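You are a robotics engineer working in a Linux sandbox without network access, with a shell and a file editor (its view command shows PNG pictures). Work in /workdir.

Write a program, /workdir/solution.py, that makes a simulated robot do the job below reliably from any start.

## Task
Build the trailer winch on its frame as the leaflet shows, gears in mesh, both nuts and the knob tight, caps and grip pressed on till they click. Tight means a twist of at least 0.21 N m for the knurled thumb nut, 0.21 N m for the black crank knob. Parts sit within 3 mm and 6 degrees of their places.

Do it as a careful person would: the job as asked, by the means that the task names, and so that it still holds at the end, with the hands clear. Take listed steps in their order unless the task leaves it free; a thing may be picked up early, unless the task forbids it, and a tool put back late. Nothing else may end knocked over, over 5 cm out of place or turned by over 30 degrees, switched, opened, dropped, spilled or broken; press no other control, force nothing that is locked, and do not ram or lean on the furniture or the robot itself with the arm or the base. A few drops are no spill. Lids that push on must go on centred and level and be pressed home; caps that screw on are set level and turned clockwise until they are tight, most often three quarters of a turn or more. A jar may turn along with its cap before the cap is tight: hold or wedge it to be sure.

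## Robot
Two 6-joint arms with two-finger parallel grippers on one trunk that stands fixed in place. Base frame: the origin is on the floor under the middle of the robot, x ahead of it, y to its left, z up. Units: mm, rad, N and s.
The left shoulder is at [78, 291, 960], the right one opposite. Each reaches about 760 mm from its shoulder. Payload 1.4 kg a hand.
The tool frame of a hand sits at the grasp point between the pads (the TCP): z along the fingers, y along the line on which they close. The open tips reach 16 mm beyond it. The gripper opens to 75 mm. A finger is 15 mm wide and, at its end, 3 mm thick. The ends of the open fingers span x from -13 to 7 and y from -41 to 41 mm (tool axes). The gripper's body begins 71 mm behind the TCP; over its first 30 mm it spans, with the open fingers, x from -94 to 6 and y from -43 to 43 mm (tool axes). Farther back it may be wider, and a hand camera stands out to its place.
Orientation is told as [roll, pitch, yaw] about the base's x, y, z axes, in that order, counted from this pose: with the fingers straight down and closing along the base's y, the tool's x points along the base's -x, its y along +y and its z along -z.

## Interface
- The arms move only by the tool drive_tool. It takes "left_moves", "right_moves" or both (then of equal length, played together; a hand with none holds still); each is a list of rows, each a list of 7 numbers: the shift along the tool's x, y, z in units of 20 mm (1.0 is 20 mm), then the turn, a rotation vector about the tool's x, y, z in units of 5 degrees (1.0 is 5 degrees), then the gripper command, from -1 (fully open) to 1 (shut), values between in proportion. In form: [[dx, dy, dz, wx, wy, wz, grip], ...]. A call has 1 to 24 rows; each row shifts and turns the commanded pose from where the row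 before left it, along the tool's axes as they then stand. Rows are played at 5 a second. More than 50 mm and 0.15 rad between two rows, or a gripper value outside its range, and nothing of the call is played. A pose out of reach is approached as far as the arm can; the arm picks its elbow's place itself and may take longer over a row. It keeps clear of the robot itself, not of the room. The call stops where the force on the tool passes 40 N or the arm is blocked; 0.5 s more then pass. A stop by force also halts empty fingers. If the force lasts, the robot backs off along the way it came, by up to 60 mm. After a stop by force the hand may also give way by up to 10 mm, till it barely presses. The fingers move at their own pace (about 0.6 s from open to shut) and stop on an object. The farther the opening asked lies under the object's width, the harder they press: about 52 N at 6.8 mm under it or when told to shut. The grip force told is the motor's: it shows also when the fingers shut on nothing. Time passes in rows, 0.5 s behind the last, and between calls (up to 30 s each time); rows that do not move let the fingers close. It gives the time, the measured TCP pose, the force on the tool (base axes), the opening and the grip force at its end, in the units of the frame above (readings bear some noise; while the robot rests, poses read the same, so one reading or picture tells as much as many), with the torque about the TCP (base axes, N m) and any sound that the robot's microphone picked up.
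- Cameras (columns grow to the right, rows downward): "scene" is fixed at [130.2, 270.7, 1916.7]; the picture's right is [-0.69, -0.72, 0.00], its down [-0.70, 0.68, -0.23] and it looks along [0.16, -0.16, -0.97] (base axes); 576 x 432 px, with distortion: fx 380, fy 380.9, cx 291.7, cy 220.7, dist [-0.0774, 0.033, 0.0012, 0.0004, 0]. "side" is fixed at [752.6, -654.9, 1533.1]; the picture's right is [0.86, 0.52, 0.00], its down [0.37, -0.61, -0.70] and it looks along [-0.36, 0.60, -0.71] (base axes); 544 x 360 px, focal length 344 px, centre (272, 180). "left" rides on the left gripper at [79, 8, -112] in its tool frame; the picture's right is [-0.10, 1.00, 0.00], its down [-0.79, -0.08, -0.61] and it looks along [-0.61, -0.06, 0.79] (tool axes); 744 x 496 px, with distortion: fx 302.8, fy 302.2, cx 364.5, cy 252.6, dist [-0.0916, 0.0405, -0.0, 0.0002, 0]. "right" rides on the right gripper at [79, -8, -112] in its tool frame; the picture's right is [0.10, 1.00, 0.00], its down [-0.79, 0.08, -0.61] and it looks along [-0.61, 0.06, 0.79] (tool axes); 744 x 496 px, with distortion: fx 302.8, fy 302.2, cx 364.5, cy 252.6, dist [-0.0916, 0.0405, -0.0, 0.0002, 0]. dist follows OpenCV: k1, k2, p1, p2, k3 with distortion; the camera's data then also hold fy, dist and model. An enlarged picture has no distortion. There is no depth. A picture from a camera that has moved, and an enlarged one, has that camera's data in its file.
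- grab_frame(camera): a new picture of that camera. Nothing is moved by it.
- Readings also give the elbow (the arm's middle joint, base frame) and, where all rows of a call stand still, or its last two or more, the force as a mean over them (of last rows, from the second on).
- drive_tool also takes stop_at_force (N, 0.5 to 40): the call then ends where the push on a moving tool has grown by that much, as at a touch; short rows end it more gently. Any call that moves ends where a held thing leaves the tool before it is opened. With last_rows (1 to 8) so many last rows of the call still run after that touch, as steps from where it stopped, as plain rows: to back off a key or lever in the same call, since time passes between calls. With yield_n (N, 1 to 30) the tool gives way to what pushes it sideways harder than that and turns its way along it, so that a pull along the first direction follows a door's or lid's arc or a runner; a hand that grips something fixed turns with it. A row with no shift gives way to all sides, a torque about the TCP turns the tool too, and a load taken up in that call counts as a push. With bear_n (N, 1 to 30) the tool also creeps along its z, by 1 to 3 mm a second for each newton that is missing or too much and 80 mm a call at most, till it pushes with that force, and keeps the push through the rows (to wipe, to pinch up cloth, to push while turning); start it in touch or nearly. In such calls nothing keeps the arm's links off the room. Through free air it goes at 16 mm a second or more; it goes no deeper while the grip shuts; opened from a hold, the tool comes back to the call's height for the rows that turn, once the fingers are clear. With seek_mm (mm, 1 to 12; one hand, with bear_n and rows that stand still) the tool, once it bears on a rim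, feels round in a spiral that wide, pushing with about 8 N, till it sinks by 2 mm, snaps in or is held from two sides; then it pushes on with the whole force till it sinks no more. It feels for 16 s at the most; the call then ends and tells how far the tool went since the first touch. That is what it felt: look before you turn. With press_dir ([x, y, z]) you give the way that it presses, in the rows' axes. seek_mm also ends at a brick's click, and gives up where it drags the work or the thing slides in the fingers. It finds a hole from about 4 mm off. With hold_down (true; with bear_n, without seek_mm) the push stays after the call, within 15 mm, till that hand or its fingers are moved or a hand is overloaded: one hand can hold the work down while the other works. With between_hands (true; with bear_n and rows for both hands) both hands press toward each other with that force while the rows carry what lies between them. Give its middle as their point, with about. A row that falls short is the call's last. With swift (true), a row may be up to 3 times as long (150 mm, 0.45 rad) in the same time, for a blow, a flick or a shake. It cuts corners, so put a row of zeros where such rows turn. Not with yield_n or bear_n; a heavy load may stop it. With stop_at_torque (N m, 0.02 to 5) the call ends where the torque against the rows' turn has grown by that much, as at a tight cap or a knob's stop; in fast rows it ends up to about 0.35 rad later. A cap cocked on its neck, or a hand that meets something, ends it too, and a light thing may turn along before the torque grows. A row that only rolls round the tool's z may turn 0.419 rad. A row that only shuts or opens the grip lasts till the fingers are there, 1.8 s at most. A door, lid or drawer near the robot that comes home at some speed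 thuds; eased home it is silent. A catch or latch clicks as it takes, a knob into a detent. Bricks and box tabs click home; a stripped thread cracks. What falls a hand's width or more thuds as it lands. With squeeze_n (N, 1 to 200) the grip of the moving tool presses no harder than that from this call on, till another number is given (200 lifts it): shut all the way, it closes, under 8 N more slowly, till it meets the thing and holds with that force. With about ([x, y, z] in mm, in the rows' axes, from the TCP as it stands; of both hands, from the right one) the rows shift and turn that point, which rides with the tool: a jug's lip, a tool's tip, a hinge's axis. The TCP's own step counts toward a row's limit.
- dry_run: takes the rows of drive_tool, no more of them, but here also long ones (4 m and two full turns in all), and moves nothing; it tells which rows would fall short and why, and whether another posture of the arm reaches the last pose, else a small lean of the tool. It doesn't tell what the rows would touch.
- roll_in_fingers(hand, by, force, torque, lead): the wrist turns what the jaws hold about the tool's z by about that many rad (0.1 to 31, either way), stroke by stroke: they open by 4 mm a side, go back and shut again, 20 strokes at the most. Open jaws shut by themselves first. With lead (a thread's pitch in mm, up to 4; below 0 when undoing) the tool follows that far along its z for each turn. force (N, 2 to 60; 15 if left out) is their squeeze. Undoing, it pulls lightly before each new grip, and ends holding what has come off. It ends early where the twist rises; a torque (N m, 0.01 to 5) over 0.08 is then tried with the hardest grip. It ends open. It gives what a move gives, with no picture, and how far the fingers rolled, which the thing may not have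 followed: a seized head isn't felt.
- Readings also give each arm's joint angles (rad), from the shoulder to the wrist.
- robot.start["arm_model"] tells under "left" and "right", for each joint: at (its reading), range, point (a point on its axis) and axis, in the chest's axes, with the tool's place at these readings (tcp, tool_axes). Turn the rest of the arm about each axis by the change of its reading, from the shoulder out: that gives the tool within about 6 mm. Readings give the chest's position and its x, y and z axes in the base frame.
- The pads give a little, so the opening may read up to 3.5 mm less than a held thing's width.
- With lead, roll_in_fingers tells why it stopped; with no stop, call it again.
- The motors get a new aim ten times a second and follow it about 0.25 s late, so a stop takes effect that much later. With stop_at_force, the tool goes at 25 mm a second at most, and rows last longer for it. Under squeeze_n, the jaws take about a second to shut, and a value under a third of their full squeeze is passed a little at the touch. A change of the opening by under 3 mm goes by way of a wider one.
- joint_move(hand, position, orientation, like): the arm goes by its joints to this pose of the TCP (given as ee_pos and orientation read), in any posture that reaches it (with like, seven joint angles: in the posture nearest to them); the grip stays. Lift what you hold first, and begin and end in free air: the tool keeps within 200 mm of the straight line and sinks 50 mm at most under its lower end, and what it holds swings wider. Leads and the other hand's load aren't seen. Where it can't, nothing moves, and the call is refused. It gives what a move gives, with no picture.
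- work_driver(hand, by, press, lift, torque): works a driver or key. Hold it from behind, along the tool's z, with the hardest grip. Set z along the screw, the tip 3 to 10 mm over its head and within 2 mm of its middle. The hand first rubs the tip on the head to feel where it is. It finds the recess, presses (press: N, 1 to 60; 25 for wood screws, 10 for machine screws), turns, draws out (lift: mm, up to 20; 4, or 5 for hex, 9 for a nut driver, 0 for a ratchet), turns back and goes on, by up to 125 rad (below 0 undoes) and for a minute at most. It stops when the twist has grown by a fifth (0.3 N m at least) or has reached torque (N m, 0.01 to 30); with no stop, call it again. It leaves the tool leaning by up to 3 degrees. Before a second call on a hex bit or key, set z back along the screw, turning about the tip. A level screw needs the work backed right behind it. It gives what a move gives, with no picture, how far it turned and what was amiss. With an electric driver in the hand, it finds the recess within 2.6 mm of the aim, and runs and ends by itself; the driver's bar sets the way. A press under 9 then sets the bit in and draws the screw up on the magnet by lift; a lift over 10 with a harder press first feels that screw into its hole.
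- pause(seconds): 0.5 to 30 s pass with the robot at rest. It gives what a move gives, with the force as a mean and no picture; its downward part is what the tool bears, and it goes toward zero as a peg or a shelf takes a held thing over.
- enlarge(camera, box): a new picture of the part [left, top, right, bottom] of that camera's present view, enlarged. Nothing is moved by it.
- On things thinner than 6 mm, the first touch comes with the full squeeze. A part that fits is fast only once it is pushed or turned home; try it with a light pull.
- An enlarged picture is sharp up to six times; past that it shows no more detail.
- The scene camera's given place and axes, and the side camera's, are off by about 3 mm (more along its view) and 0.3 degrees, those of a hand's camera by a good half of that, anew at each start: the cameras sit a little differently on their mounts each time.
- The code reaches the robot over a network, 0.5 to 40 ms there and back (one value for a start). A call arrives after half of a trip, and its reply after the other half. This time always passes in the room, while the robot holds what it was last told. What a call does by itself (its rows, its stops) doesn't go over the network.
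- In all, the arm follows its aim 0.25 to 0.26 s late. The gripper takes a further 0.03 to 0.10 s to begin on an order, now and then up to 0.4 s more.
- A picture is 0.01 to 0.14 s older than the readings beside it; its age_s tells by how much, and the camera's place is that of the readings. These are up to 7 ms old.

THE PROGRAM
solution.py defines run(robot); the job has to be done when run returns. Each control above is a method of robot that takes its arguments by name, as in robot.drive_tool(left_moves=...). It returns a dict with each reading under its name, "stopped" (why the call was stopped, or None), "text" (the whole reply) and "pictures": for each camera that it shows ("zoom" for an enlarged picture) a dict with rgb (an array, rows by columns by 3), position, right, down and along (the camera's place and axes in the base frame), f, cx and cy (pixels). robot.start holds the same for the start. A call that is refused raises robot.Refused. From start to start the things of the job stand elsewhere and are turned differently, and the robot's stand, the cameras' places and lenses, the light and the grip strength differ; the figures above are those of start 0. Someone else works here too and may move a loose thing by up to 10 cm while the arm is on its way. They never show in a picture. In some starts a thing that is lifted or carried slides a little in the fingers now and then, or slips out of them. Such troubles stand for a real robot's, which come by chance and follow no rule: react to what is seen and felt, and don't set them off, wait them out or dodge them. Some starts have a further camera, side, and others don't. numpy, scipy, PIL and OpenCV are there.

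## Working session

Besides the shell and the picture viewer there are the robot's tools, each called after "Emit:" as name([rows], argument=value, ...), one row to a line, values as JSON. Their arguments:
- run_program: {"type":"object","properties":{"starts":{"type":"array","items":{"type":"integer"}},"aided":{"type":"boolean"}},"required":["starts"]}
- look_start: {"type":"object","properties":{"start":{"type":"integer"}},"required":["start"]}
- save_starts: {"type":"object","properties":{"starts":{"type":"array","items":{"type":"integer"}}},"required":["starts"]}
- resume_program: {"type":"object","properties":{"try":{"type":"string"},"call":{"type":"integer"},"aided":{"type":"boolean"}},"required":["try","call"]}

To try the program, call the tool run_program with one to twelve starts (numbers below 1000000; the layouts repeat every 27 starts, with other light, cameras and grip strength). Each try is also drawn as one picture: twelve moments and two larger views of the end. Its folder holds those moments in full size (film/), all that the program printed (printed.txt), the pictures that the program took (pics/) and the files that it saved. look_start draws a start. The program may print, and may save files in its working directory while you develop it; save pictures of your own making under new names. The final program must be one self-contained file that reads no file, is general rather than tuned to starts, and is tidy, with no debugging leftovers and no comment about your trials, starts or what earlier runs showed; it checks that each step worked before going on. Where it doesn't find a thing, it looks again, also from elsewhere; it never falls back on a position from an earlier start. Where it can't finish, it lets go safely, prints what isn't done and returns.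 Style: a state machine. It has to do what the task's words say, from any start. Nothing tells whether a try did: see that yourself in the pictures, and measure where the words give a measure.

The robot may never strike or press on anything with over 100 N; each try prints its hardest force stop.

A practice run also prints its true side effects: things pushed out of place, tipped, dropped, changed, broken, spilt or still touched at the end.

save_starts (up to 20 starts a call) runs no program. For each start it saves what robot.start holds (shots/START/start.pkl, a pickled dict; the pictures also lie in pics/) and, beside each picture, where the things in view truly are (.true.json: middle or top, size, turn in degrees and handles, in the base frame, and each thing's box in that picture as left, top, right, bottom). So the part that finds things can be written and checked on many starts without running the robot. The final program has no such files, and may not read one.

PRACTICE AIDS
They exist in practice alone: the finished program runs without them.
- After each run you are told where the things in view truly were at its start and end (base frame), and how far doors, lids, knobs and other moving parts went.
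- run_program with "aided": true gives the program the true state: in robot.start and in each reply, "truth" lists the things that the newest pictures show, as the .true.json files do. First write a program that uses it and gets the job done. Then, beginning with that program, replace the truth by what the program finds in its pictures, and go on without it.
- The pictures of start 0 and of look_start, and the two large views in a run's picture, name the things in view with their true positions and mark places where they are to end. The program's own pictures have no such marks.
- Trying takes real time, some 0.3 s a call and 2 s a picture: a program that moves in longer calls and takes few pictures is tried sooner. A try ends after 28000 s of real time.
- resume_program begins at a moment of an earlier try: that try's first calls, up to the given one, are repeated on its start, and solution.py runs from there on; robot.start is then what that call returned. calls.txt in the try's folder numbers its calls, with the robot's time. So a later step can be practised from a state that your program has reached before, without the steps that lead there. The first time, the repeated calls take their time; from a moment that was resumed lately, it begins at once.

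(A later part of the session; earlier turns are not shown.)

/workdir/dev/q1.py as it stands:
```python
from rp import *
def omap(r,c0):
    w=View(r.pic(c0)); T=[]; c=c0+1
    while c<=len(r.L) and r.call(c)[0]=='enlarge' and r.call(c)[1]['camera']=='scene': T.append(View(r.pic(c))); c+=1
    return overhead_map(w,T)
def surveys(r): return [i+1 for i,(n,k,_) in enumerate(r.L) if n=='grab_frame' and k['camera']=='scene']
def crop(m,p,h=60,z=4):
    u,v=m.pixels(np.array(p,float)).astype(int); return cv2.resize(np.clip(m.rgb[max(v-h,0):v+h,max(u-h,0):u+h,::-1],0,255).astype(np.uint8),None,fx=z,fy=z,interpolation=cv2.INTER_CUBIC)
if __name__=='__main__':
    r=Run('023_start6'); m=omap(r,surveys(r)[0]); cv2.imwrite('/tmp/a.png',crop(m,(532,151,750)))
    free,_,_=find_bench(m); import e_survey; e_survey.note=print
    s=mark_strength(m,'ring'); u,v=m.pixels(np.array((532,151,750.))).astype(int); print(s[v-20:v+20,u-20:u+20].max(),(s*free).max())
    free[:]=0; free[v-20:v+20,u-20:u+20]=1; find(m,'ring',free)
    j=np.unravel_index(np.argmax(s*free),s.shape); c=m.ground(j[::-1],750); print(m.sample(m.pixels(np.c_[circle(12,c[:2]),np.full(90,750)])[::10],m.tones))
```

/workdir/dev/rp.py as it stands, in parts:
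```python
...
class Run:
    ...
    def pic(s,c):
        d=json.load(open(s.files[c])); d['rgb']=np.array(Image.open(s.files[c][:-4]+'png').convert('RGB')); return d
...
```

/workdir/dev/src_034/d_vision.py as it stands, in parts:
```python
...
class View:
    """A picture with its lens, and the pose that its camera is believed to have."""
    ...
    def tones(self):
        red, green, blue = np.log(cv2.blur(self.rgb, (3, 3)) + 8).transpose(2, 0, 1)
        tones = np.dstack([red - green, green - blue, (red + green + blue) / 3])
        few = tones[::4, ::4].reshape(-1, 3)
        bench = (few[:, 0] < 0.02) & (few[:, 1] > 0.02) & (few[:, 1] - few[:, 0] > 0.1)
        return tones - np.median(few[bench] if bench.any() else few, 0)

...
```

Emit:
run_program(starts=[217,218,219,220,222,225,227,228,235,238,239,242], aided=true)

```text
start 217: the program ran to its end; ended at 2141 s after 1226 calls; force stops 0; side effects: none; picture: runs/034_start217/film.png
truly, at the start (base frame, mm): nylon thrust washer middle [352.0, 271.0, 760.0], turned -95.0 degrees; nylon thrust washer middle [347.0, 215.0, 760.0], turned -95.0 degrees; geared strap drum middle [343.0, 65.0, 765.0], turned -62.0 degrees; drum cheek middle [681.0, 391.0, 746.0], turned 65.0 degrees; pinion shaft middle [511.0, -220.0, 809.0], turned -80.0 degrees; ratchet ring middle [375.0, 466.0, 745.0], turned 110.0 degrees; red pawl middle [585.0, -145.0, 745.0], turned 159.0 degrees; spacer tube middle [328.0, -44.0, 775.0], turned -157.0 degrees; spacer tube middle [558.0, -380.0, 775.0], turned -124.0 degrees; upper side plate middle [453.0, 294.0, 756.0], turned -80.0 degrees; bronze bush middle [358.0, 385.0, 746.0], turned -43.0 degrees; winch crank middle [381.0, -380.0,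 765.0], turned 151.0 degrees; knurled thumb nut middle [446.0, -255.0, 747.0], turned 63.0 degrees; knurled thumb nut middle [616.0, -388.0, 747.0], turned -17.0 degrees; black crank knob middle [626.0, -233.0, 748.0], turned 72.0 degrees; yellow pawl cap middle [385.0, -451.0, 746.0], turned -26.0 degrees
truly, at the end (base frame, mm): nylon thrust washer middle [470.0, 40.0, 831.0], turned -94.0 degrees; nylon thrust washer middle [470.0, 40.0, 765.0], turned -80.0 degrees; geared strap drum middle [470.0, 40.0, 792.0], turned -62.0 degrees; drum cheek middle [470.0, 40.0, 824.0], turned 24.0 degrees; pinion shaft middle [470.0, -23.0, 813.0], turned -98.0 degrees; ratchet ring middle [470.0, -23.0, 780.0], turned 22.0 degrees; red pawl middle [449.0, -49.0, 780.0], turned -87.0 degrees; spacer tube middle [470.0, 115.0, 799.0], turned -126.0 degrees; spacer tube middle [470.0, -95.0, 799.0], turned -94.0 degrees; upper side plate middle [470.0, 10.0, 836.0], turned -90.0 degrees; bronze bush middle [469.0, -23.0, 841.0], turned -135.0 degrees; winch crank middle [468.0, -81.0, 882.0], turned -91.0 degrees; knurled thumb nut middle [470.0, 115.0, 845.0], turned 53.0 degrees; knurled thumb nut middle [470.0, -95.0, 845.0], turned -25.0 degrees; black crank knob middle [469.0, -24.0, 876.0], turned -56.0 degrees; yellow pawl cap middle [450.0, -62.0, 791.0], turned -75.0 degrees
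The winch is built.

start 218: the program ran to its end; ended at 2296 s after 1304 calls; force stops 0; side effects: none; picture: runs/034_start218/film.png
truly, at the start (base frame, mm): nylon thrust washer middle [319.0, 336.0, 760.0], turned -114.0 degrees; nylon thrust washer middle [297.0, 285.0, 760.0], turned -114.0 degrees; geared strap drum middle [299.0, 80.0, 765.0], turned -43.0 degrees; drum cheek middle [602.0, 244.0, 746.0], turned 99.0 degrees; pinion shaft middle [488.0, -184.0, 809.0], turned -80.0 degrees; ratchet ring middle [269.0, 429.0, 745.0], turned 118.0 degrees; red pawl middle [576.0, -211.0, 745.0], turned -48.0 degrees; spacer tube middle [429.0, -391.0, 775.0], turned -121.0 degrees; spacer tube middle [615.0, -331.0, 775.0], turned 117.0 degrees; upper side plate middle [417.0, 343.0, 756.0], turned -103.0 degrees; bronze bush middle [361.0, 545.0, 746.0], turned 120.0 degrees; winch crank middle [376.0, -228.0, 765.0], turned -68.0 degrees; knurled thumb nut middle [529.0, -78.0, 747.0], turned -178.0 degrees; knurled thumb nut middle [441.0, -340.0, 747.0], turned -167.0 degrees; black crank knob middle [546.0, -370.0, 748.0], turned 76.0 degrees; yellow pawl cap middle [573.0, -481.0, 746.0], turned -137.0 degrees
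truly, at the end (base frame, mm): nylon thrust washer middle [420.0, 40.0, 831.0], turned 160.0 degrees; nylon thrust washer middle [420.0, 40.0, 765.0], turned -117.0 degrees; geared strap drum middle [420.0, 40.0, 792.0], turned 44.0 degrees; drum cheek middle [420.0, 40.0, 824.0], turned 70.0 degrees; pinion shaft middle [420.0, -24.0, 813.0], turned 16.0 degrees; ratchet ring middle [420.0, -23.0, 780.0], turned 72.0 degrees; red pawl middle [399.0, -49.0, 780.0], turned -87.0 degrees; spacer tube middle [420.0, -95.0, 799.0], turned -104.0 degrees; spacer tube middle [420.0, 115.0, 799.0], turned 167.0 degrees; upper side plate middle [420.0, 9.0, 836.0], turned -90.0 degrees; bronze bush middle [420.0, -24.0, 841.0], turned 22.0 degrees; winch crank middle [413.0, -82.0, 882.0], turned -97.0 degrees; knurled thumb nut middle [420.0, 115.0, 845.0], turned 126.0 degrees; knurled thumb nut middle [420.0, -95.0, 845.0], turned -174.0 degrees; black crank knob middle [420.0, -25.0, 876.0], turned 34.0 degrees; yellow pawl cap middle [400.0, -62.0, 791.0], turned 148.0 degrees
The winch is built.

start 219: the program ran to its end; ended at 2098 s after 1159 calls; force stops 0; side effects: none; picture: runs/034_start219/film.png
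truly, at the start (base frame, mm): nylon thrust washer middle [324.0, 256.0, 760.0], turned -79.0 degrees; nylon thrust washer middle [335.0, 201.0, 760.0], turned -79.0 degrees; geared strap drum middle [601.0, 155.0, 765.0], turned -7.0 degrees; drum cheek middle [620.0, 336.0, 746.0], turned 115.0 degrees; pinion shaft middle [524.0, -190.0, 809.0], turned -121.0 degrees; ratchet ring middle [326.0, 85.0, 745.0], turned -18.0 degrees; red pawl middle [418.0, -336.0, 745.0], turned 147.0 degrees; spacer tube middle [373.0, -7.0, 775.0], turned 81.0 degrees; spacer tube middle [366.0, -311.0, 775.0], turned 1.0 degrees; upper side plate middle [422.0, 372.0, 756.0], turned -92.0 degrees; bronze bush middle [349.0, 470.0, 746.0], turned -128.0 degrees; winch crank middle [404.0, -188.0, 765.0], turned 97.0 degrees; knurled thumb nut middle [602.0, -154.0, 747.0], turned 162.0 degrees; knurled thumb nut middle [572.0, -279.0, 747.0], turned 117.0 degrees; black crank knob middle [512.0, -323.0, 748.0], turned -123.0 degrees; yellow pawl cap middle [461.0, -187.0, 746.0], turned -99.0 degrees
truly, at the end (base frame, mm): nylon thrust washer middle [470.0, 90.0, 765.0], turned -109.0 degrees; geared strap drum middle [470.0, 90.0, 792.0], turned 17.0 degrees; drum cheek middle [470.0, 90.0, 824.0], turned 75.0 degrees; pinion shaft middle [470.0, 27.0, 813.0], turned -159.0 degrees; ratchet ring middle [470.0, 27.0, 780.0], turned -39.0 degrees; red pawl middle [449.0, 1.0, 780.0], turned -84.0 degrees; spacer tube middle [470.0, 165.0, 799.0], turned 111.0 degrees; spacer tube middle [470.0, -45.0, 799.0], turned 30.0 degrees; upper side plate middle [470.0, 60.0, 836.0], turned -90.0 degrees; bronze bush middle [470.0, 27.0, 841.0], turned 180.0 degrees; winch crank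 middle [469.0, -31.0, 882.0], turned -90.0 degrees; knurled thumb nut middle [470.0, 165.0, 845.0], turned 153.0 degrees; knurled thumb nut middle [470.0, -45.0, 845.0], turned 112.0 degrees; black crank knob middle [469.0, 26.0, 876.0], turned -108.0 degrees; yellow pawl cap middle [450.0, -12.0, 791.0], turned -112.0 degrees; blue axle cap middle [470.0, 90.0, 845.0], turned 25.0 degrees
The winch is built.

start 220: the program ran to its end; ended at 2059 s after 1172 calls; force stops 0; side effects: none; picture: runs/034_start220/film.png
truly, at the start (base frame, mm): nylon thrust washer middle [343.0, 438.0, 760.0], turned -85.0 degrees; nylon thrust washer middle [348.0, 383.0, 760.0], turned -85.0 degrees; geared strap drum middle [593.0, 175.0, 765.0], turned 100.0 degrees; drum cheek middle [538.0, 420.0, 746.0], turned -92.0 degrees; pinion shaft middle [606.0, -44.0, 809.0], turned -127.0 degrees; ratchet ring middle [350.0, 312.0, 745.0], turned -64.0 degrees; red pawl middle [713.0, -199.0, 745.0], turned -38.0 degrees; spacer tube middle [357.0, 33.0, 775.0], turned -83.0 degrees; spacer tube middle [594.0, -146.0, 775.0], turned 78.0 degrees; upper side plate middle [441.0, 490.0, 756.0], turned -88.0 degrees; bronze bush middle [331.0, 518.0, 746.0], turned -2.0 degrees; winch crank middle [336.0, 179.0, 765.0], turned 103.0 degrees; knurled thumb nut middle [355.0, -92.0, 747.0], turned 44.0 degrees; knurled thumb nut middle [460.0, -255.0, 747.0], turned -10.0 degrees; black crank knob middle [435.0, -71.0, 748.0], turned -75.0 degrees; yellow pawl cap middle [642.0, -311.0, 746.0], turned 176.0 degrees
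truly, at the end (base frame, mm): nylon thrust washer middle [470.0, 190.0, 831.0], turned -164.0 degrees; nylon thrust washer middle [470.0, 190.0, 765.0], turned -145.0 degrees; geared strap drum middle [470.0, 190.0, 792.0], turned 70.0 degrees; drum cheek middle [470.0, 190.0, 824.0], turned -120.0 degrees; pinion shaft middle [470.0, 127.0, 813.0], turned -159.0 degrees; ratchet ring middle [470.0, 127.0, 780.0], turned -159.0 degrees; red pawl middle [449.0, 101.0, 780.0], turned -88.0 degrees; spacer tube middle [470.0, 265.0, 799.0], turned -38.0 degrees; spacer tube middle [470.0, 55.0, 799.0], turned 106.0 degrees; upper side plate middle [470.0, 160.0, 836.0], turned -90.0 degrees; bronze bush middle [470.0, 126.0, 841.0], turned -68.0 degrees; winch crank middle [469.0, 68.0, 882.0], turned -90.0 degrees; knurled thumb nut middle [470.0, 265.0, 845.0], turned 51.0 degrees; knurled thumb nut middle [470.0, 55.0, 845.0], turned -3.0 degrees; black crank knob middle [469.0, 125.0, 876.0], turned -47.0 degrees; yellow pawl cap middle [450.0, 88.0, 791.0], turned -140.0 degrees
The winch is built.

start 222: the program ran to its end; ended at 2152 s after 1238 calls; force stops 0; side effects: none; picture: runs/034_start222/film.png
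truly, at the start (base frame, mm): nylon thrust washer middle [266.0, 353.0, 760.0], turned -90.0 degrees; nylon thrust washer middle [266.0, 297.0, 760.0], turned -90.0 degrees; geared strap drum middle [263.0, 149.0, 765.0], turned 125.0 degrees; drum cheek middle [689.0, 400.0, 746.0], turned -122.0 degrees; pinion shaft middle [485.0, -171.0, 809.0], turned -55.0 degrees; ratchet ring middle [532.0, 151.0, 745.0], turned -53.0 degrees; red pawl middle [310.0, -315.0, 745.0], turned 103.0 degrees; spacer tube middle [271.0, 15.0, 775.0], turned -131.0 degrees; spacer tube middle [361.0, -425.0, 775.0], turned 136.0 degrees; upper side plate middle [395.0, 398.0, 756.0], turned -103.0 degrees; bronze bush middle [293.0, 445.0, 746.0], turned 37.0 degrees; winch crank middle [317.0, -130.0, 765.0], turned -179.0 degrees; knurled thumb nut middle [572.0, -391.0, 747.0], turned -10.0 degrees; knurled thumb nut middle [546.0, 69.0, 747.0], turned -111.0 degrees; black crank knob middle [415.0, -258.0, 748.0], turned 77.0 degrees; yellow pawl cap middle [553.0, -225.0, 746.0], turned 102.0 degrees
truly, at the end (base frame, mm): nylon thrust washer middle [420.0, 90.0, 831.0], turned -149.0 degrees; nylon thrust washer middle [420.0, 90.0, 765.0], turned -76.0 degrees; geared strap drum middle [420.0, 90.0, 792.0], turned 157.0 degrees; drum cheek middle [420.0, 90.0, 824.0], turned -166.0 degrees; pinion shaft middle [420.0, 27.0, 813.0], turned -34.0 degrees; ratchet ring middle [420.0, 27.0, 780.0], turned -94.0 degrees; red pawl middle [399.0, 1.0, 780.0], turned -86.0 degrees; spacer tube middle [420.0, 165.0, 799.0], turned -123.0 degrees; spacer tube middle [420.0, -45.0, 799.0], turned -164.0 degrees; upper side plate middle [420.0, 60.0, 836.0], turned -90.0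 degrees; bronze bush middle [420.0, 27.0, 841.0], turned -45.0 degrees; winch crank middle [421.0, -32.0, 882.0], turned -89.0 degrees; knurled thumb nut middle [420.0, -45.0, 845.0], turned 0.0 degrees; knurled thumb nut middle [420.0, 165.0, 845.0], turned -88.0 degrees; black crank knob middle [420.0, 26.0, 876.0], turned 3.0 degrees; yellow pawl cap middle [400.0, -12.0, 791.0], turned -78.0 degrees
The winch is built.

start 225: the program ran to its end; ended at 2237 s after 1265 calls; force stops 0; side effects: none; picture: runs/034_start225/film.png
truly, at the start (base frame, mm): nylon thrust washer middle [344.0, 407.0, 760.0], turned -73.0 degrees; nylon thrust washer middle [361.0, 354.0, 760.0], turned -73.0 degrees; geared strap drum middle [579.0, 381.0, 765.0], turned -82.0 degrees; drum cheek middle [586.0, 603.0, 746.0], turned 56.0 degrees; pinion shaft middle [525.0, -62.0, 809.0], turned -91.0 degrees; ratchet ring middle [334.0, 530.0, 745.0], turned 18.0 degrees; red pawl middle [345.0, -174.0, 745.0], turned -3.0 degrees; spacer tube middle [375.0, 90.0, 775.0], turned -173.0 degrees; spacer tube middle [381.0, 15.0, 775.0], turned -168.0 degrees; upper side plate middle [459.0, 448.0, 756.0], turned -88.0 degrees; bronze bush middle [611.0, 504.0, 746.0], turned 138.0 degrees; winch crank middle [611.0, 16.0, 765.0], turned -93.0 degrees; knurled thumb nut middle [352.0, 160.0, 747.0], turned 46.0 degrees; knurled thumb nut middle [714.0, -58.0, 747.0], turned -146.0 degrees; black crank knob middle [675.0, -136.0, 748.0], turned -97.0 degrees; yellow pawl cap middle [520.0, -288.0, 746.0], turned 54.0 degrees
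truly, at the end (base frame, mm): nylon thrust washer middle [470.0, 190.0, 831.0], turned -117.0 degrees; nylon thrust washer middle [470.0, 190.0, 765.0], turned -58.0 degrees; geared strap drum middle [470.0, 190.0, 792.0], turned -103.0 degrees; drum cheek middle [470.0, 190.0, 824.0], turned 12.0 degrees; pinion shaft middle [470.0, 127.0, 813.0], turned -39.0 degrees; ratchet ring middle [470.0, 127.0, 780.0], turned -98.0 degrees; red pawl middle [451.0, 101.0, 780.0], turned -93.0 degrees; spacer tube middle [470.0, 265.0, 799.0], turned -143.0 degrees; spacer tube middle [470.0, 55.0, 799.0], turned -154.0 degrees; upper side plate middle [469.0, 160.0, 836.0], turned -90.0 degrees; bronze bush middle [469.0, 127.0, 841.0], turned 112.0 degrees; winch crank middle [466.0, 69.0, 882.0], turned -94.0 degrees; knurled thumb nut middle [470.0, 265.0, 845.0], turned 80.0 degrees; knurled thumb nut middle [470.0, 55.0, 845.0], turned -169.0 degrees; black crank knob middle [469.0, 126.0, 876.0], turned -159.0 degrees; yellow pawl cap middle [450.0, 88.0, 791.0], turned 113.0 degrees
The winch is built.

start 227: the program ran to its end; ended at 2231 s after 1267 calls; force stops 0; side effects: none; picture: runs/034_start227/film.png
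truly, at the start (base frame, mm): nylon thrust washer middle [324.0, 428.0, 760.0], turned -82.0 degrees; nylon thrust washer middle [332.0, 373.0, 760.0], turned -82.0 degrees; geared strap drum middle [573.0, 366.0, 765.0], turned 95.0 degrees; drum cheek middle [372.0, 660.0, 746.0], turned -112.0 degrees; pinion shaft middle [486.0, -57.0, 809.0], turned -68.0 degrees; ratchet ring middle [464.0, 655.0, 745.0], turned -116.0 degrees; red pawl middle [520.0, -135.0, 745.0], turned -108.0 degrees; spacer tube middle [462.0, -163.0, 775.0], turned 28.0 degrees; spacer tube middle [397.0, -33.0, 775.0], turned -25.0 degrees; upper side plate middle [438.0, 448.0, 756.0], turned -95.0 degrees; bronze bush middle [349.0, 503.0, 746.0], turned -169.0 degrees; winch crank middle [313.0, 45.0, 765.0], turned -80.0 degrees; knurled thumb nut middle [328.0, 154.0, 747.0], turned 16.0 degrees; knurled thumb nut middle [320.0, 302.0, 747.0], turned 14.0 degrees; black crank knob middle [398.0, -257.0, 748.0], turned 30.0 degrees; yellow pawl cap middle [287.0, -182.0, 746.0], turned -141.0 degrees
truly, at the end (base frame, mm): nylon thrust washer middle [470.0, 190.0, 831.0], turned -157.0 degrees; nylon thrust washer middle [470.0, 190.0, 765.0], turned -157.0 degrees; geared strap drum middle [470.0, 190.0, 792.0], turned 76.0 degrees; drum cheek middle [470.0, 190.0, 824.0], turned -169.0 degrees; pinion shaft middle [470.0, 127.0, 813.0], turned -39.0 degrees; ratchet ring middle [470.0, 127.0, 780.0], turned 141.0 degrees; red pawl middle [450.0, 101.0, 780.0], turned -88.0 degrees; spacer tube middle [470.0, 55.0, 799.0], turned 58.0 degrees; spacer tube middle [470.0, 265.0, 799.0], turned 19.0 degrees; upper side plate middle [470.0, 159.0, 836.0], turned -90.0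 degrees; bronze bush middle [470.0, 126.0, 841.0], turned 135.0 degrees; winch crank middle [466.0, 68.0, 882.0], turned -94.0 degrees; knurled thumb nut middle [470.0, 55.0, 845.0], turned -83.0 degrees; knurled thumb nut middle [470.0, 265.0, 845.0], turned 1.0 degrees; black crank knob middle [470.0, 125.0, 876.0], turned -11.0 degrees; yellow pawl cap middle [450.0, 88.0, 791.0], turned 158.0 degrees
The winch is built.

start 228: the program ran to its end; ended at 2272 s after 1264 calls; force stops 0; side effects: none; picture: runs/034_start228/film.png
truly, at the start (base frame, mm): nylon thrust washer middle [371.0, 404.0, 760.0], turned -83.0 degrees; nylon thrust washer middle [379.0, 348.0, 760.0], turned -83.0 degrees; geared strap drum middle [390.0, 695.0, 765.0], turned -2.0 degrees; drum cheek middle [656.0, 499.0, 746.0], turned 2.0 degrees; pinion shaft middle [562.0, 9.0, 809.0], turned -99.0 degrees; ratchet ring middle [660.0, 626.0, 745.0], turned -169.0 degrees; red pawl middle [595.0, -100.0, 745.0], turned -76.0 degrees; spacer tube middle [609.0, -277.0, 775.0], turned 177.0 degrees; spacer tube middle [499.0, -183.0, 775.0], turned -35.0 degrees; upper side plate middle [471.0, 488.0, 756.0], turned -91.0 degrees; bronze bush middle [376.0, 265.0, 746.0], turned 4.0 degrees; winch crank middle [624.0, 211.0, 765.0], turned 95.0 degrees; knurled thumb nut middle [432.0, -14.0, 747.0], turned -117.0 degrees; knurled thumb nut middle [675.0, 73.0, 747.0], turned 113.0 degrees; black crank knob middle [543.0, -307.0, 748.0], turned -25.0 degrees; yellow pawl cap middle [466.0, -143.0, 746.0], turned 18.0 degrees
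truly, at the end (base frame, mm): nylon thrust washer middle [520.0, 240.0, 831.0], turned -94.0 degrees; nylon thrust washer middle [520.0, 240.0, 765.0], turned -142.0 degrees; geared strap drum middle [520.0, 240.0, 792.0], turned -52.0 degrees; drum cheek middle [520.0, 240.0, 824.0], turned -13.0 degrees; pinion shaft middle [520.0, 177.0, 813.0], turned -104.0 degrees; ratchet ring middle [520.0, 177.0, 780.0], turned 74.0 degrees; red pawl middle [500.0, 151.0, 780.0], turned -88.0 degrees; spacer tube middle [520.0, 105.0, 799.0], turned -139.0 degrees; spacer tube middle [520.0, 315.0, 799.0], turned 13.0 degrees; upper side plate middle [520.0, 209.0, 836.0], turned -90.0 degrees; bronze bush middle [520.0, 176.0, 841.0], turned -22.0 degrees; winch crank middle [515.0, 118.0, 882.0], turned -95.0 degrees; knurled thumb nut middle [520.0, 105.0, 845.0], turned -126.0 degrees; knurled thumb nut middle [520.0, 315.0, 845.0], turned 60.0 degrees; black crank knob middle [520.0, 175.0, 876.0], turned 34.0 degrees; yellow pawl cap middle [500.0, 138.0, 791.0], turned 47.0 degrees
The winch is built.

start 235: the program ran to its end; ended at 2349 s after 1296 calls; force stops 0; side effects: none; picture: runs/034_start235/film.png
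truly, at the start (base frame, mm): nylon thrust washer middle [334.0, 388.0, 760.0], turned -103.0 degrees; nylon thrust washer middle [322.0, 333.0, 760.0], turned -103.0 degrees; geared strap drum middle [584.0, 197.0, 765.0], turned 19.0 degrees; drum cheek middle [616.0, 376.0, 746.0], turned -5.0 degrees; pinion shaft middle [489.0, -30.0, 809.0], turned -96.0 degrees; ratchet ring middle [292.0, 83.0, 745.0], turned 157.0 degrees; red pawl middle [572.0, -60.0, 745.0], turned -178.0 degrees; spacer tube middle [497.0, -274.0, 775.0], turned -81.0 degrees; spacer tube middle [595.0, -212.0, 775.0], turned 50.0 degrees; upper side plate middle [463.0, 496.0, 756.0], turned -89.0 degrees; bronze bush middle [731.0, 493.0, 746.0], turned 174.0 degrees; winch crank middle [374.0, -82.0, 765.0], turned -24.0 degrees; knurled thumb nut middle [594.0, -274.0, 747.0], turned -8.0 degrees; knurled thumb nut middle [715.0, -103.0, 747.0], turned 33.0 degrees; black crank knob middle [352.0, 130.0, 748.0], turned 180.0 degrees; yellow pawl cap middle [569.0, 98.0, 746.0], turned 140.0 degrees
truly, at the end (base frame, mm): nylon thrust washer middle [470.0, 190.0, 831.0], turned -177.0 degrees; nylon thrust washer middle [470.0, 190.0, 765.0], turned -163.0 degrees; geared strap drum middle [470.0, 190.0, 792.0], turned -26.0 degrees; drum cheek middle [470.0, 190.0, 824.0], turned -19.0 degrees; pinion shaft middle [470.0, 127.0, 813.0], turned -98.0 degrees; ratchet ring middle [470.0, 127.0, 780.0], turned 142.0 degrees; red pawl middle [449.0, 101.0, 780.0], turned -86.0 degrees; spacer tube middle [470.0, 55.0, 799.0], turned -38.0 degrees; spacer tube middle [470.0, 265.0, 799.0], turned 35.0 degrees; upper side plate middle [470.0, 159.0, 836.0], turned -90.0 degrees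; bronze bush middle [470.0, 126.0, 841.0], turned 135.0 degrees; winch crank middle [470.0, 68.0, 882.0], turned -89.0 degrees; knurled thumb nut middle [470.0, 265.0, 845.0], turned 86.0 degrees; black crank knob middle [470.0, 125.0, 876.0], turned 151.0 degrees; blue axle cap middle [470.0, 190.0, 845.0], turned 98.0 degrees; crank grip middle [471.0, 10.0, 900.0], turned 164.0 degrees
The winch is built.

start 238: the program ran to its end; ended at 2291 s after 1284 calls; force stops 0; side effects: none; picture: runs/034_start238/film.png
truly, at the start (base frame, mm): nylon thrust washer middle [302.0, 389.0, 760.0], turned -102.0 degrees; nylon thrust washer middle [291.0, 334.0, 760.0], turned -102.0 degrees; geared strap drum middle [540.0, 306.0, 765.0], turned -98.0 degrees; drum cheek middle [420.0, 621.0, 746.0], turned 116.0 degrees; pinion shaft middle [434.0, -99.0, 809.0], turned -68.0 degrees; ratchet ring middle [301.0, 246.0, 745.0], turned 96.0 degrees; red pawl middle [422.0, -386.0, 745.0], turned 132.0 degrees; spacer tube middle [418.0, -166.0, 775.0], turned 128.0 degrees; spacer tube middle [285.0, -91.0, 775.0], turned -73.0 degrees; upper side plate middle [410.0, 414.0, 756.0], turned -95.0 degrees; bronze bush middle [268.0, 483.0, 746.0], turned -14.0 degrees; winch crank middle [274.0, 54.0, 765.0], turned 87.0 degrees; knurled thumb nut middle [287.0, -213.0, 747.0], turned 12.0 degrees; knurled thumb nut middle [402.0, -262.0, 747.0], turned -48.0 degrees; black crank knob middle [597.0, -201.0, 748.0], turned 55.0 degrees; yellow pawl cap middle [317.0, -47.0, 746.0], turned 158.0 degrees
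truly, at the end (base frame, mm): nylon thrust washer middle [420.0, 140.0, 831.0], turned 169.0 degrees; nylon thrust washer middle [420.0, 140.0, 765.0], turned 169.0 degrees; geared strap drum middle [420.0, 140.0, 792.0], turned -113.0 degrees; drum cheek middle [420.0, 140.0, 824.0], turned 56.0 degrees; pinion shaft middle [420.0, 77.0, 813.0], turned -35.0 degrees; ratchet ring middle [420.0, 78.0, 780.0], turned 84.0 degrees; spacer tube middle [420.0, 5.0, 799.0], turned 142.0 degrees; spacer tube middle [420.0, 215.0, 799.0], turned -32.0 degrees; upper side plate middle [420.0, 110.0, 836.0], turned -90.0 degrees; bronze bush middle [420.0, 77.0, 841.0], turned -23.0 degrees; winch crank middle [421.0, 20.0, 882.0], turned -90.0 degrees; knurled thumb nut middle [420.0, 215.0, 845.0], turned 33.0 degrees; knurled thumb nut middle [420.0, 5.0, 845.0], turned -39.0 degrees; black crank knob middle [420.0, 77.0, 876.0], turned 56.0 degrees; blue axle cap middle [420.0, 140.0, 845.0], turned -155.0 degrees; crank grip middle [421.0, -38.0, 901.0], turned -31.0 degrees
The winch is built.

start 239: the program ran to its end; ended at 2270 s after 1270 calls; force stops 0; side effects: none; picture: runs/034_start239/film.png
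truly, at the start (base frame, mm): nylon thrust washer middle [406.0, 337.0, 760.0], turned -87.0 degrees; nylon thrust washer middle [409.0, 281.0, 760.0], turned -87.0 degrees; geared strap drum middle [403.0, 151.0, 765.0], turned -92.0 degrees; drum cheek middle [480.0, 576.0, 746.0], turned 77.0 degrees; pinion shaft middle [522.0, -145.0, 809.0], turned -108.0 degrees; ratchet ring middle [626.0, 90.0, 745.0], turned -62.0 degrees; red pawl middle [705.0, -236.0, 745.0], turned -132.0 degrees; spacer tube middle [710.0, -305.0, 775.0], turned 76.0 degrees; spacer tube middle [691.0, 142.0, 775.0], turned -47.0 degrees; upper side plate middle [525.0, 367.0, 756.0], turned -62.0 degrees; bronze bush middle [690.0, 400.0, 746.0], turned -80.0 degrees; winch crank middle [661.0, -107.0, 765.0], turned -58.0 degrees; knurled thumb nut middle [358.0, 15.0, 747.0], turned 78.0 degrees; knurled thumb nut middle [364.0, -98.0, 747.0], turned -180.0 degrees; black crank knob middle [418.0, 61.0, 748.0], turned 169.0 degrees; yellow pawl cap middle [412.0, -107.0, 746.0], turned 116.0 degrees
truly, at the end (base frame, mm): nylon thrust washer middle [520.0, 90.0, 831.0], turned -7.0 degrees; nylon thrust washer middle [520.0, 90.0, 765.0], turned -72.0 degrees; geared strap drum middle [520.0, 90.0, 792.0], turned -28.0 degrees; drum cheek middle [520.0, 90.0, 824.0], turned 18.0 degrees; pinion shaft middle [520.0, 27.0, 813.0], turned -161.0 degrees; ratchet ring middle [520.0, 28.0, 780.0], turned -41.0 degrees; red pawl middle [499.0, 1.0, 780.0], turned -86.0 degrees; spacer tube middle [520.0, -45.0, 799.0], turned 110.0 degrees; spacer tube middle [520.0, 165.0, 799.0], turned -32.0 degrees; upper side plate middle [520.0, 60.0, 836.0], turned -90.0 degrees; bronze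 bush middle [520.0, 27.0, 841.0], turned -119.0 degrees; winch crank middle [517.0, -31.0, 882.0], turned -92.0 degrees; knurled thumb nut middle [520.0, 165.0, 845.0], turned 170.0 degrees; knurled thumb nut middle [520.0, -45.0, 845.0], turned 112.0 degrees; black crank knob middle [519.0, 26.0, 876.0], turned -178.0 degrees; yellow pawl cap middle [500.0, -12.0, 791.0], turned -80.0 degrees
The winch is built.

start 242: the program ran to its end; ended at 2244 s after 1384 calls; force stops 0; side effects: none; picture: runs/034_start242/film.png
truly, at the start (base frame, mm): nylon thrust washer middle [365.0, 480.0, 760.0], turned -82.0 degrees; nylon thrust washer middle [372.0, 425.0, 760.0], turned -82.0 degrees; geared strap drum middle [614.0, 441.0, 765.0], turned 52.0 degrees; drum cheek middle [534.0, 701.0, 746.0], turned -126.0 degrees; pinion shaft middle [690.0, 92.0, 809.0], turned -110.0 degrees; ratchet ring middle [383.0, 724.0, 745.0], turned 38.0 degrees; red pawl middle [686.0, -113.0, 745.0], turned -83.0 degrees; spacer tube middle [401.0, -283.0, 775.0], turned -63.0 degrees; spacer tube middle [586.0, -197.0, 775.0], turned -142.0 degrees; upper side plate middle [481.0, 520.0, 756.0], turned -93.0 degrees; bronze bush middle [374.0, 601.0, 746.0], turned -25.0 degrees; winch crank middle [495.0, -116.0, 765.0], turned 80.0 degrees; knurled thumb nut middle [430.0, -5.0, 747.0], turned -171.0 degrees; knurled thumb nut middle [377.0, 248.0, 747.0], turned 7.0 degrees; black crank knob middle [414.0, 185.0, 748.0], turned 172.0 degrees; yellow pawl cap middle [659.0, -12.0, 746.0], turned -63.0 degrees
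truly, at the end (base frame, mm): nylon thrust washer middle [520.0, 240.0, 831.0], turned -140.0 degrees; nylon thrust washer middle [520.0, 240.0, 765.0], turned 128.0 degrees; geared strap drum middle [520.0, 240.0, 792.0], turned 32.0 degrees; drum cheek middle [520.0, 240.0, 824.0], turned -122.0 degrees; pinion shaft middle [520.0, 176.0, 813.0], turned -37.0 degrees; ratchet ring middle [520.0, 177.0, 780.0], turned -98.0 degrees; red pawl middle [500.0, 151.0, 780.0], turned -89.0 degrees; spacer tube middle [520.0, 105.0, 799.0], turned -47.0 degrees; spacer tube middle [520.0, 315.0, 799.0], turned -92.0 degrees; upper side plate middle [520.0, 209.0, 836.0], turned -90.0 degrees; bronze bush middle [520.0, 176.0, 841.0], turned -90.0 degrees; winch crank middle [522.0, 118.0, 882.0], turned -88.0 degrees; knurled thumb nut middle [520.0, 105.0, 845.0], turned 164.0 degrees; knurled thumb nut middle [520.0, 315.0, 845.0], turned -34.0 degrees; black crank knob middle [520.0, 175.0, 876.0], turned -11.0 degrees; yellow pawl cap middle [500.0, 138.0, 791.0], turned -64.0 degrees
The winch is built.
```

```bash
cd /workdir; grep -E "MISHAP|SKIPPED" runs/034_*/notes.txt | sed -E 's/runs.034_start//; s/.notes.txt:/ /; s/MISHAP //' | cut -c1-110 | awk '{k=$1 $4 $5 $6 $7 $8 $9; if(n[k]++<2) print}'
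```

```text
217 [846 1474] Lost('the blue cap is not in sight') 
218 [83 134] Lost('the drum is not in sight') 
218 [128 204] Lost('the drum has slipped out') 
218 [332 519] Lost('the ring has slipped out') 
219 [853 1501] Lost('the blue cap is not in sight') 
222 [89 154] Lost('the drum has slipped out') 
227 [579 881] Lost('the nut is not in sight') 
238 [686 1172] Lost('the nut is not in sight') 
239 [90 150] Lost('the drum has slipped out') 
239 [968 1652] Stopped('the blue cap does not click') 
242 [16 9] IndexError('list index out of range') Traceback (most recent call last):
242 [32 13] IndexError('list index out of range') Traceback (most recent call last):
242 [48 17] ValueError('max() iterable argument is empty') Traceback (most recent call last):
242 [198 236] Lost('the cheek has slipped out') 
242 [220 252] ValueError('max() iterable argument is empty') Traceback (most recent call last):
242 [552 666] Stopped("something is in the hand's way") 
```

```bash
cd /workdir; cd dev; cat > v8.py <<'E'
from q1 import *
import glob
out=[]
for d in sorted(glob.glob('/workdir/runs/034_*'))+sorted(glob.glob('/workdir/runs/027_*')):
    r=Run(d.split('/')[-1]); m=omap(r,surveys(r)[0]); p=m.rgb[500:900:4,400:1400:4].reshape(-1,3); l=np.log(np.median(p,0)+8)
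    row=[np.median(p,0),(l[:2]-l[1:]).round(2)]
    for h in('left','right'):
        c=[i+1 for i,(n,k,_) in enumerate(r.L) if n=='grab_frame' and k['camera']==h]
        if c: v=View(r.pic(c[0])); L=np.log(cv2.blur(v.rgb,(3,3))+8)[9,9]; row.append((L[:2]-L[1:]-v.tones[9,9,:2]).round(2))
    print(d[-3:],*row)
    if '242' in d: cv2.imwrite('../view/k004.png',cv2.resize(m.rgb[...,::-1].clip(0,255).astype(np.uint8),None,fx=.5,fy=.5,interpolation=3))
E
python3 v8.py
```

```text
217 [124.84 136.47 116.5 ] [-0.08  0.15] [-0.08  0.13] [-0.09  0.15]
218 [117.83 132.32 118.24] [-0.11  0.11] [-0.1  0.1] [-0.09  0.09]
219 [158.81 161.94 139.64] [-0.02  0.14] [-0.06  0.11] [-0.08  0.12]
220 [121.61 136.6  126.15] [-0.11  0.08] [-0.06  0.11] [-0.07  0.09]
222 [112.69 111.36  89.77] [0.01 0.2 ] [-0.06  0.15] [-0.05  0.15]
225 [140.99 156.85 140.87] [-0.1  0.1] [-0.05  0.08] [-0.08  0.13]
227 [132.65 143.3  126.07] [-0.07  0.12] [-0.04  0.13] [-0.04  0.14]
228 [130.89 146.94 131.25] [-0.11  0.11] [-0.11  0.08] [-0.1   0.09]
235 [126.8  123.25 100.39] [0.03 0.19] [-0.04  0.14] [0.   0.17]
238 [105.99 120.42 110.28] [-0.12  0.08] [-0.07  0.09] [-0.12  0.06]
239 [119.05 132.11 121.27] [-0.1   0.08] [-0.09  0.1 ] [-0.12  0.09]
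242 [100.57 110.42 110.58] [-0.09 -0.  ] [-0.12  0.03] [-0.11  0.04]Traceback (most recent call last):
  File "/workdir/dev/v8.py", line 5, in <module>
    r=Run(d.split('/')[-1]); m=omap(r,surveys(r)[0]); p=m.rgb[500:900:4,400:1400:4].reshape(-1,3); l=np.log(np.median(p,0)+8)
  File "/workdir/dev/rp.py", line 9, in __init__
    s.dir='/workdir/runs/'+name; s.L=pickle.load(open(s.dir+'/log.pkl','rb')); s.first=first
                                                 ~~~~^^^^^^^^^^^^^^^^^^^^^^^
FileNotFoundError: [Errno 2] No such file or directory: '/workdir/runs/027_start100/log.pkl'
```

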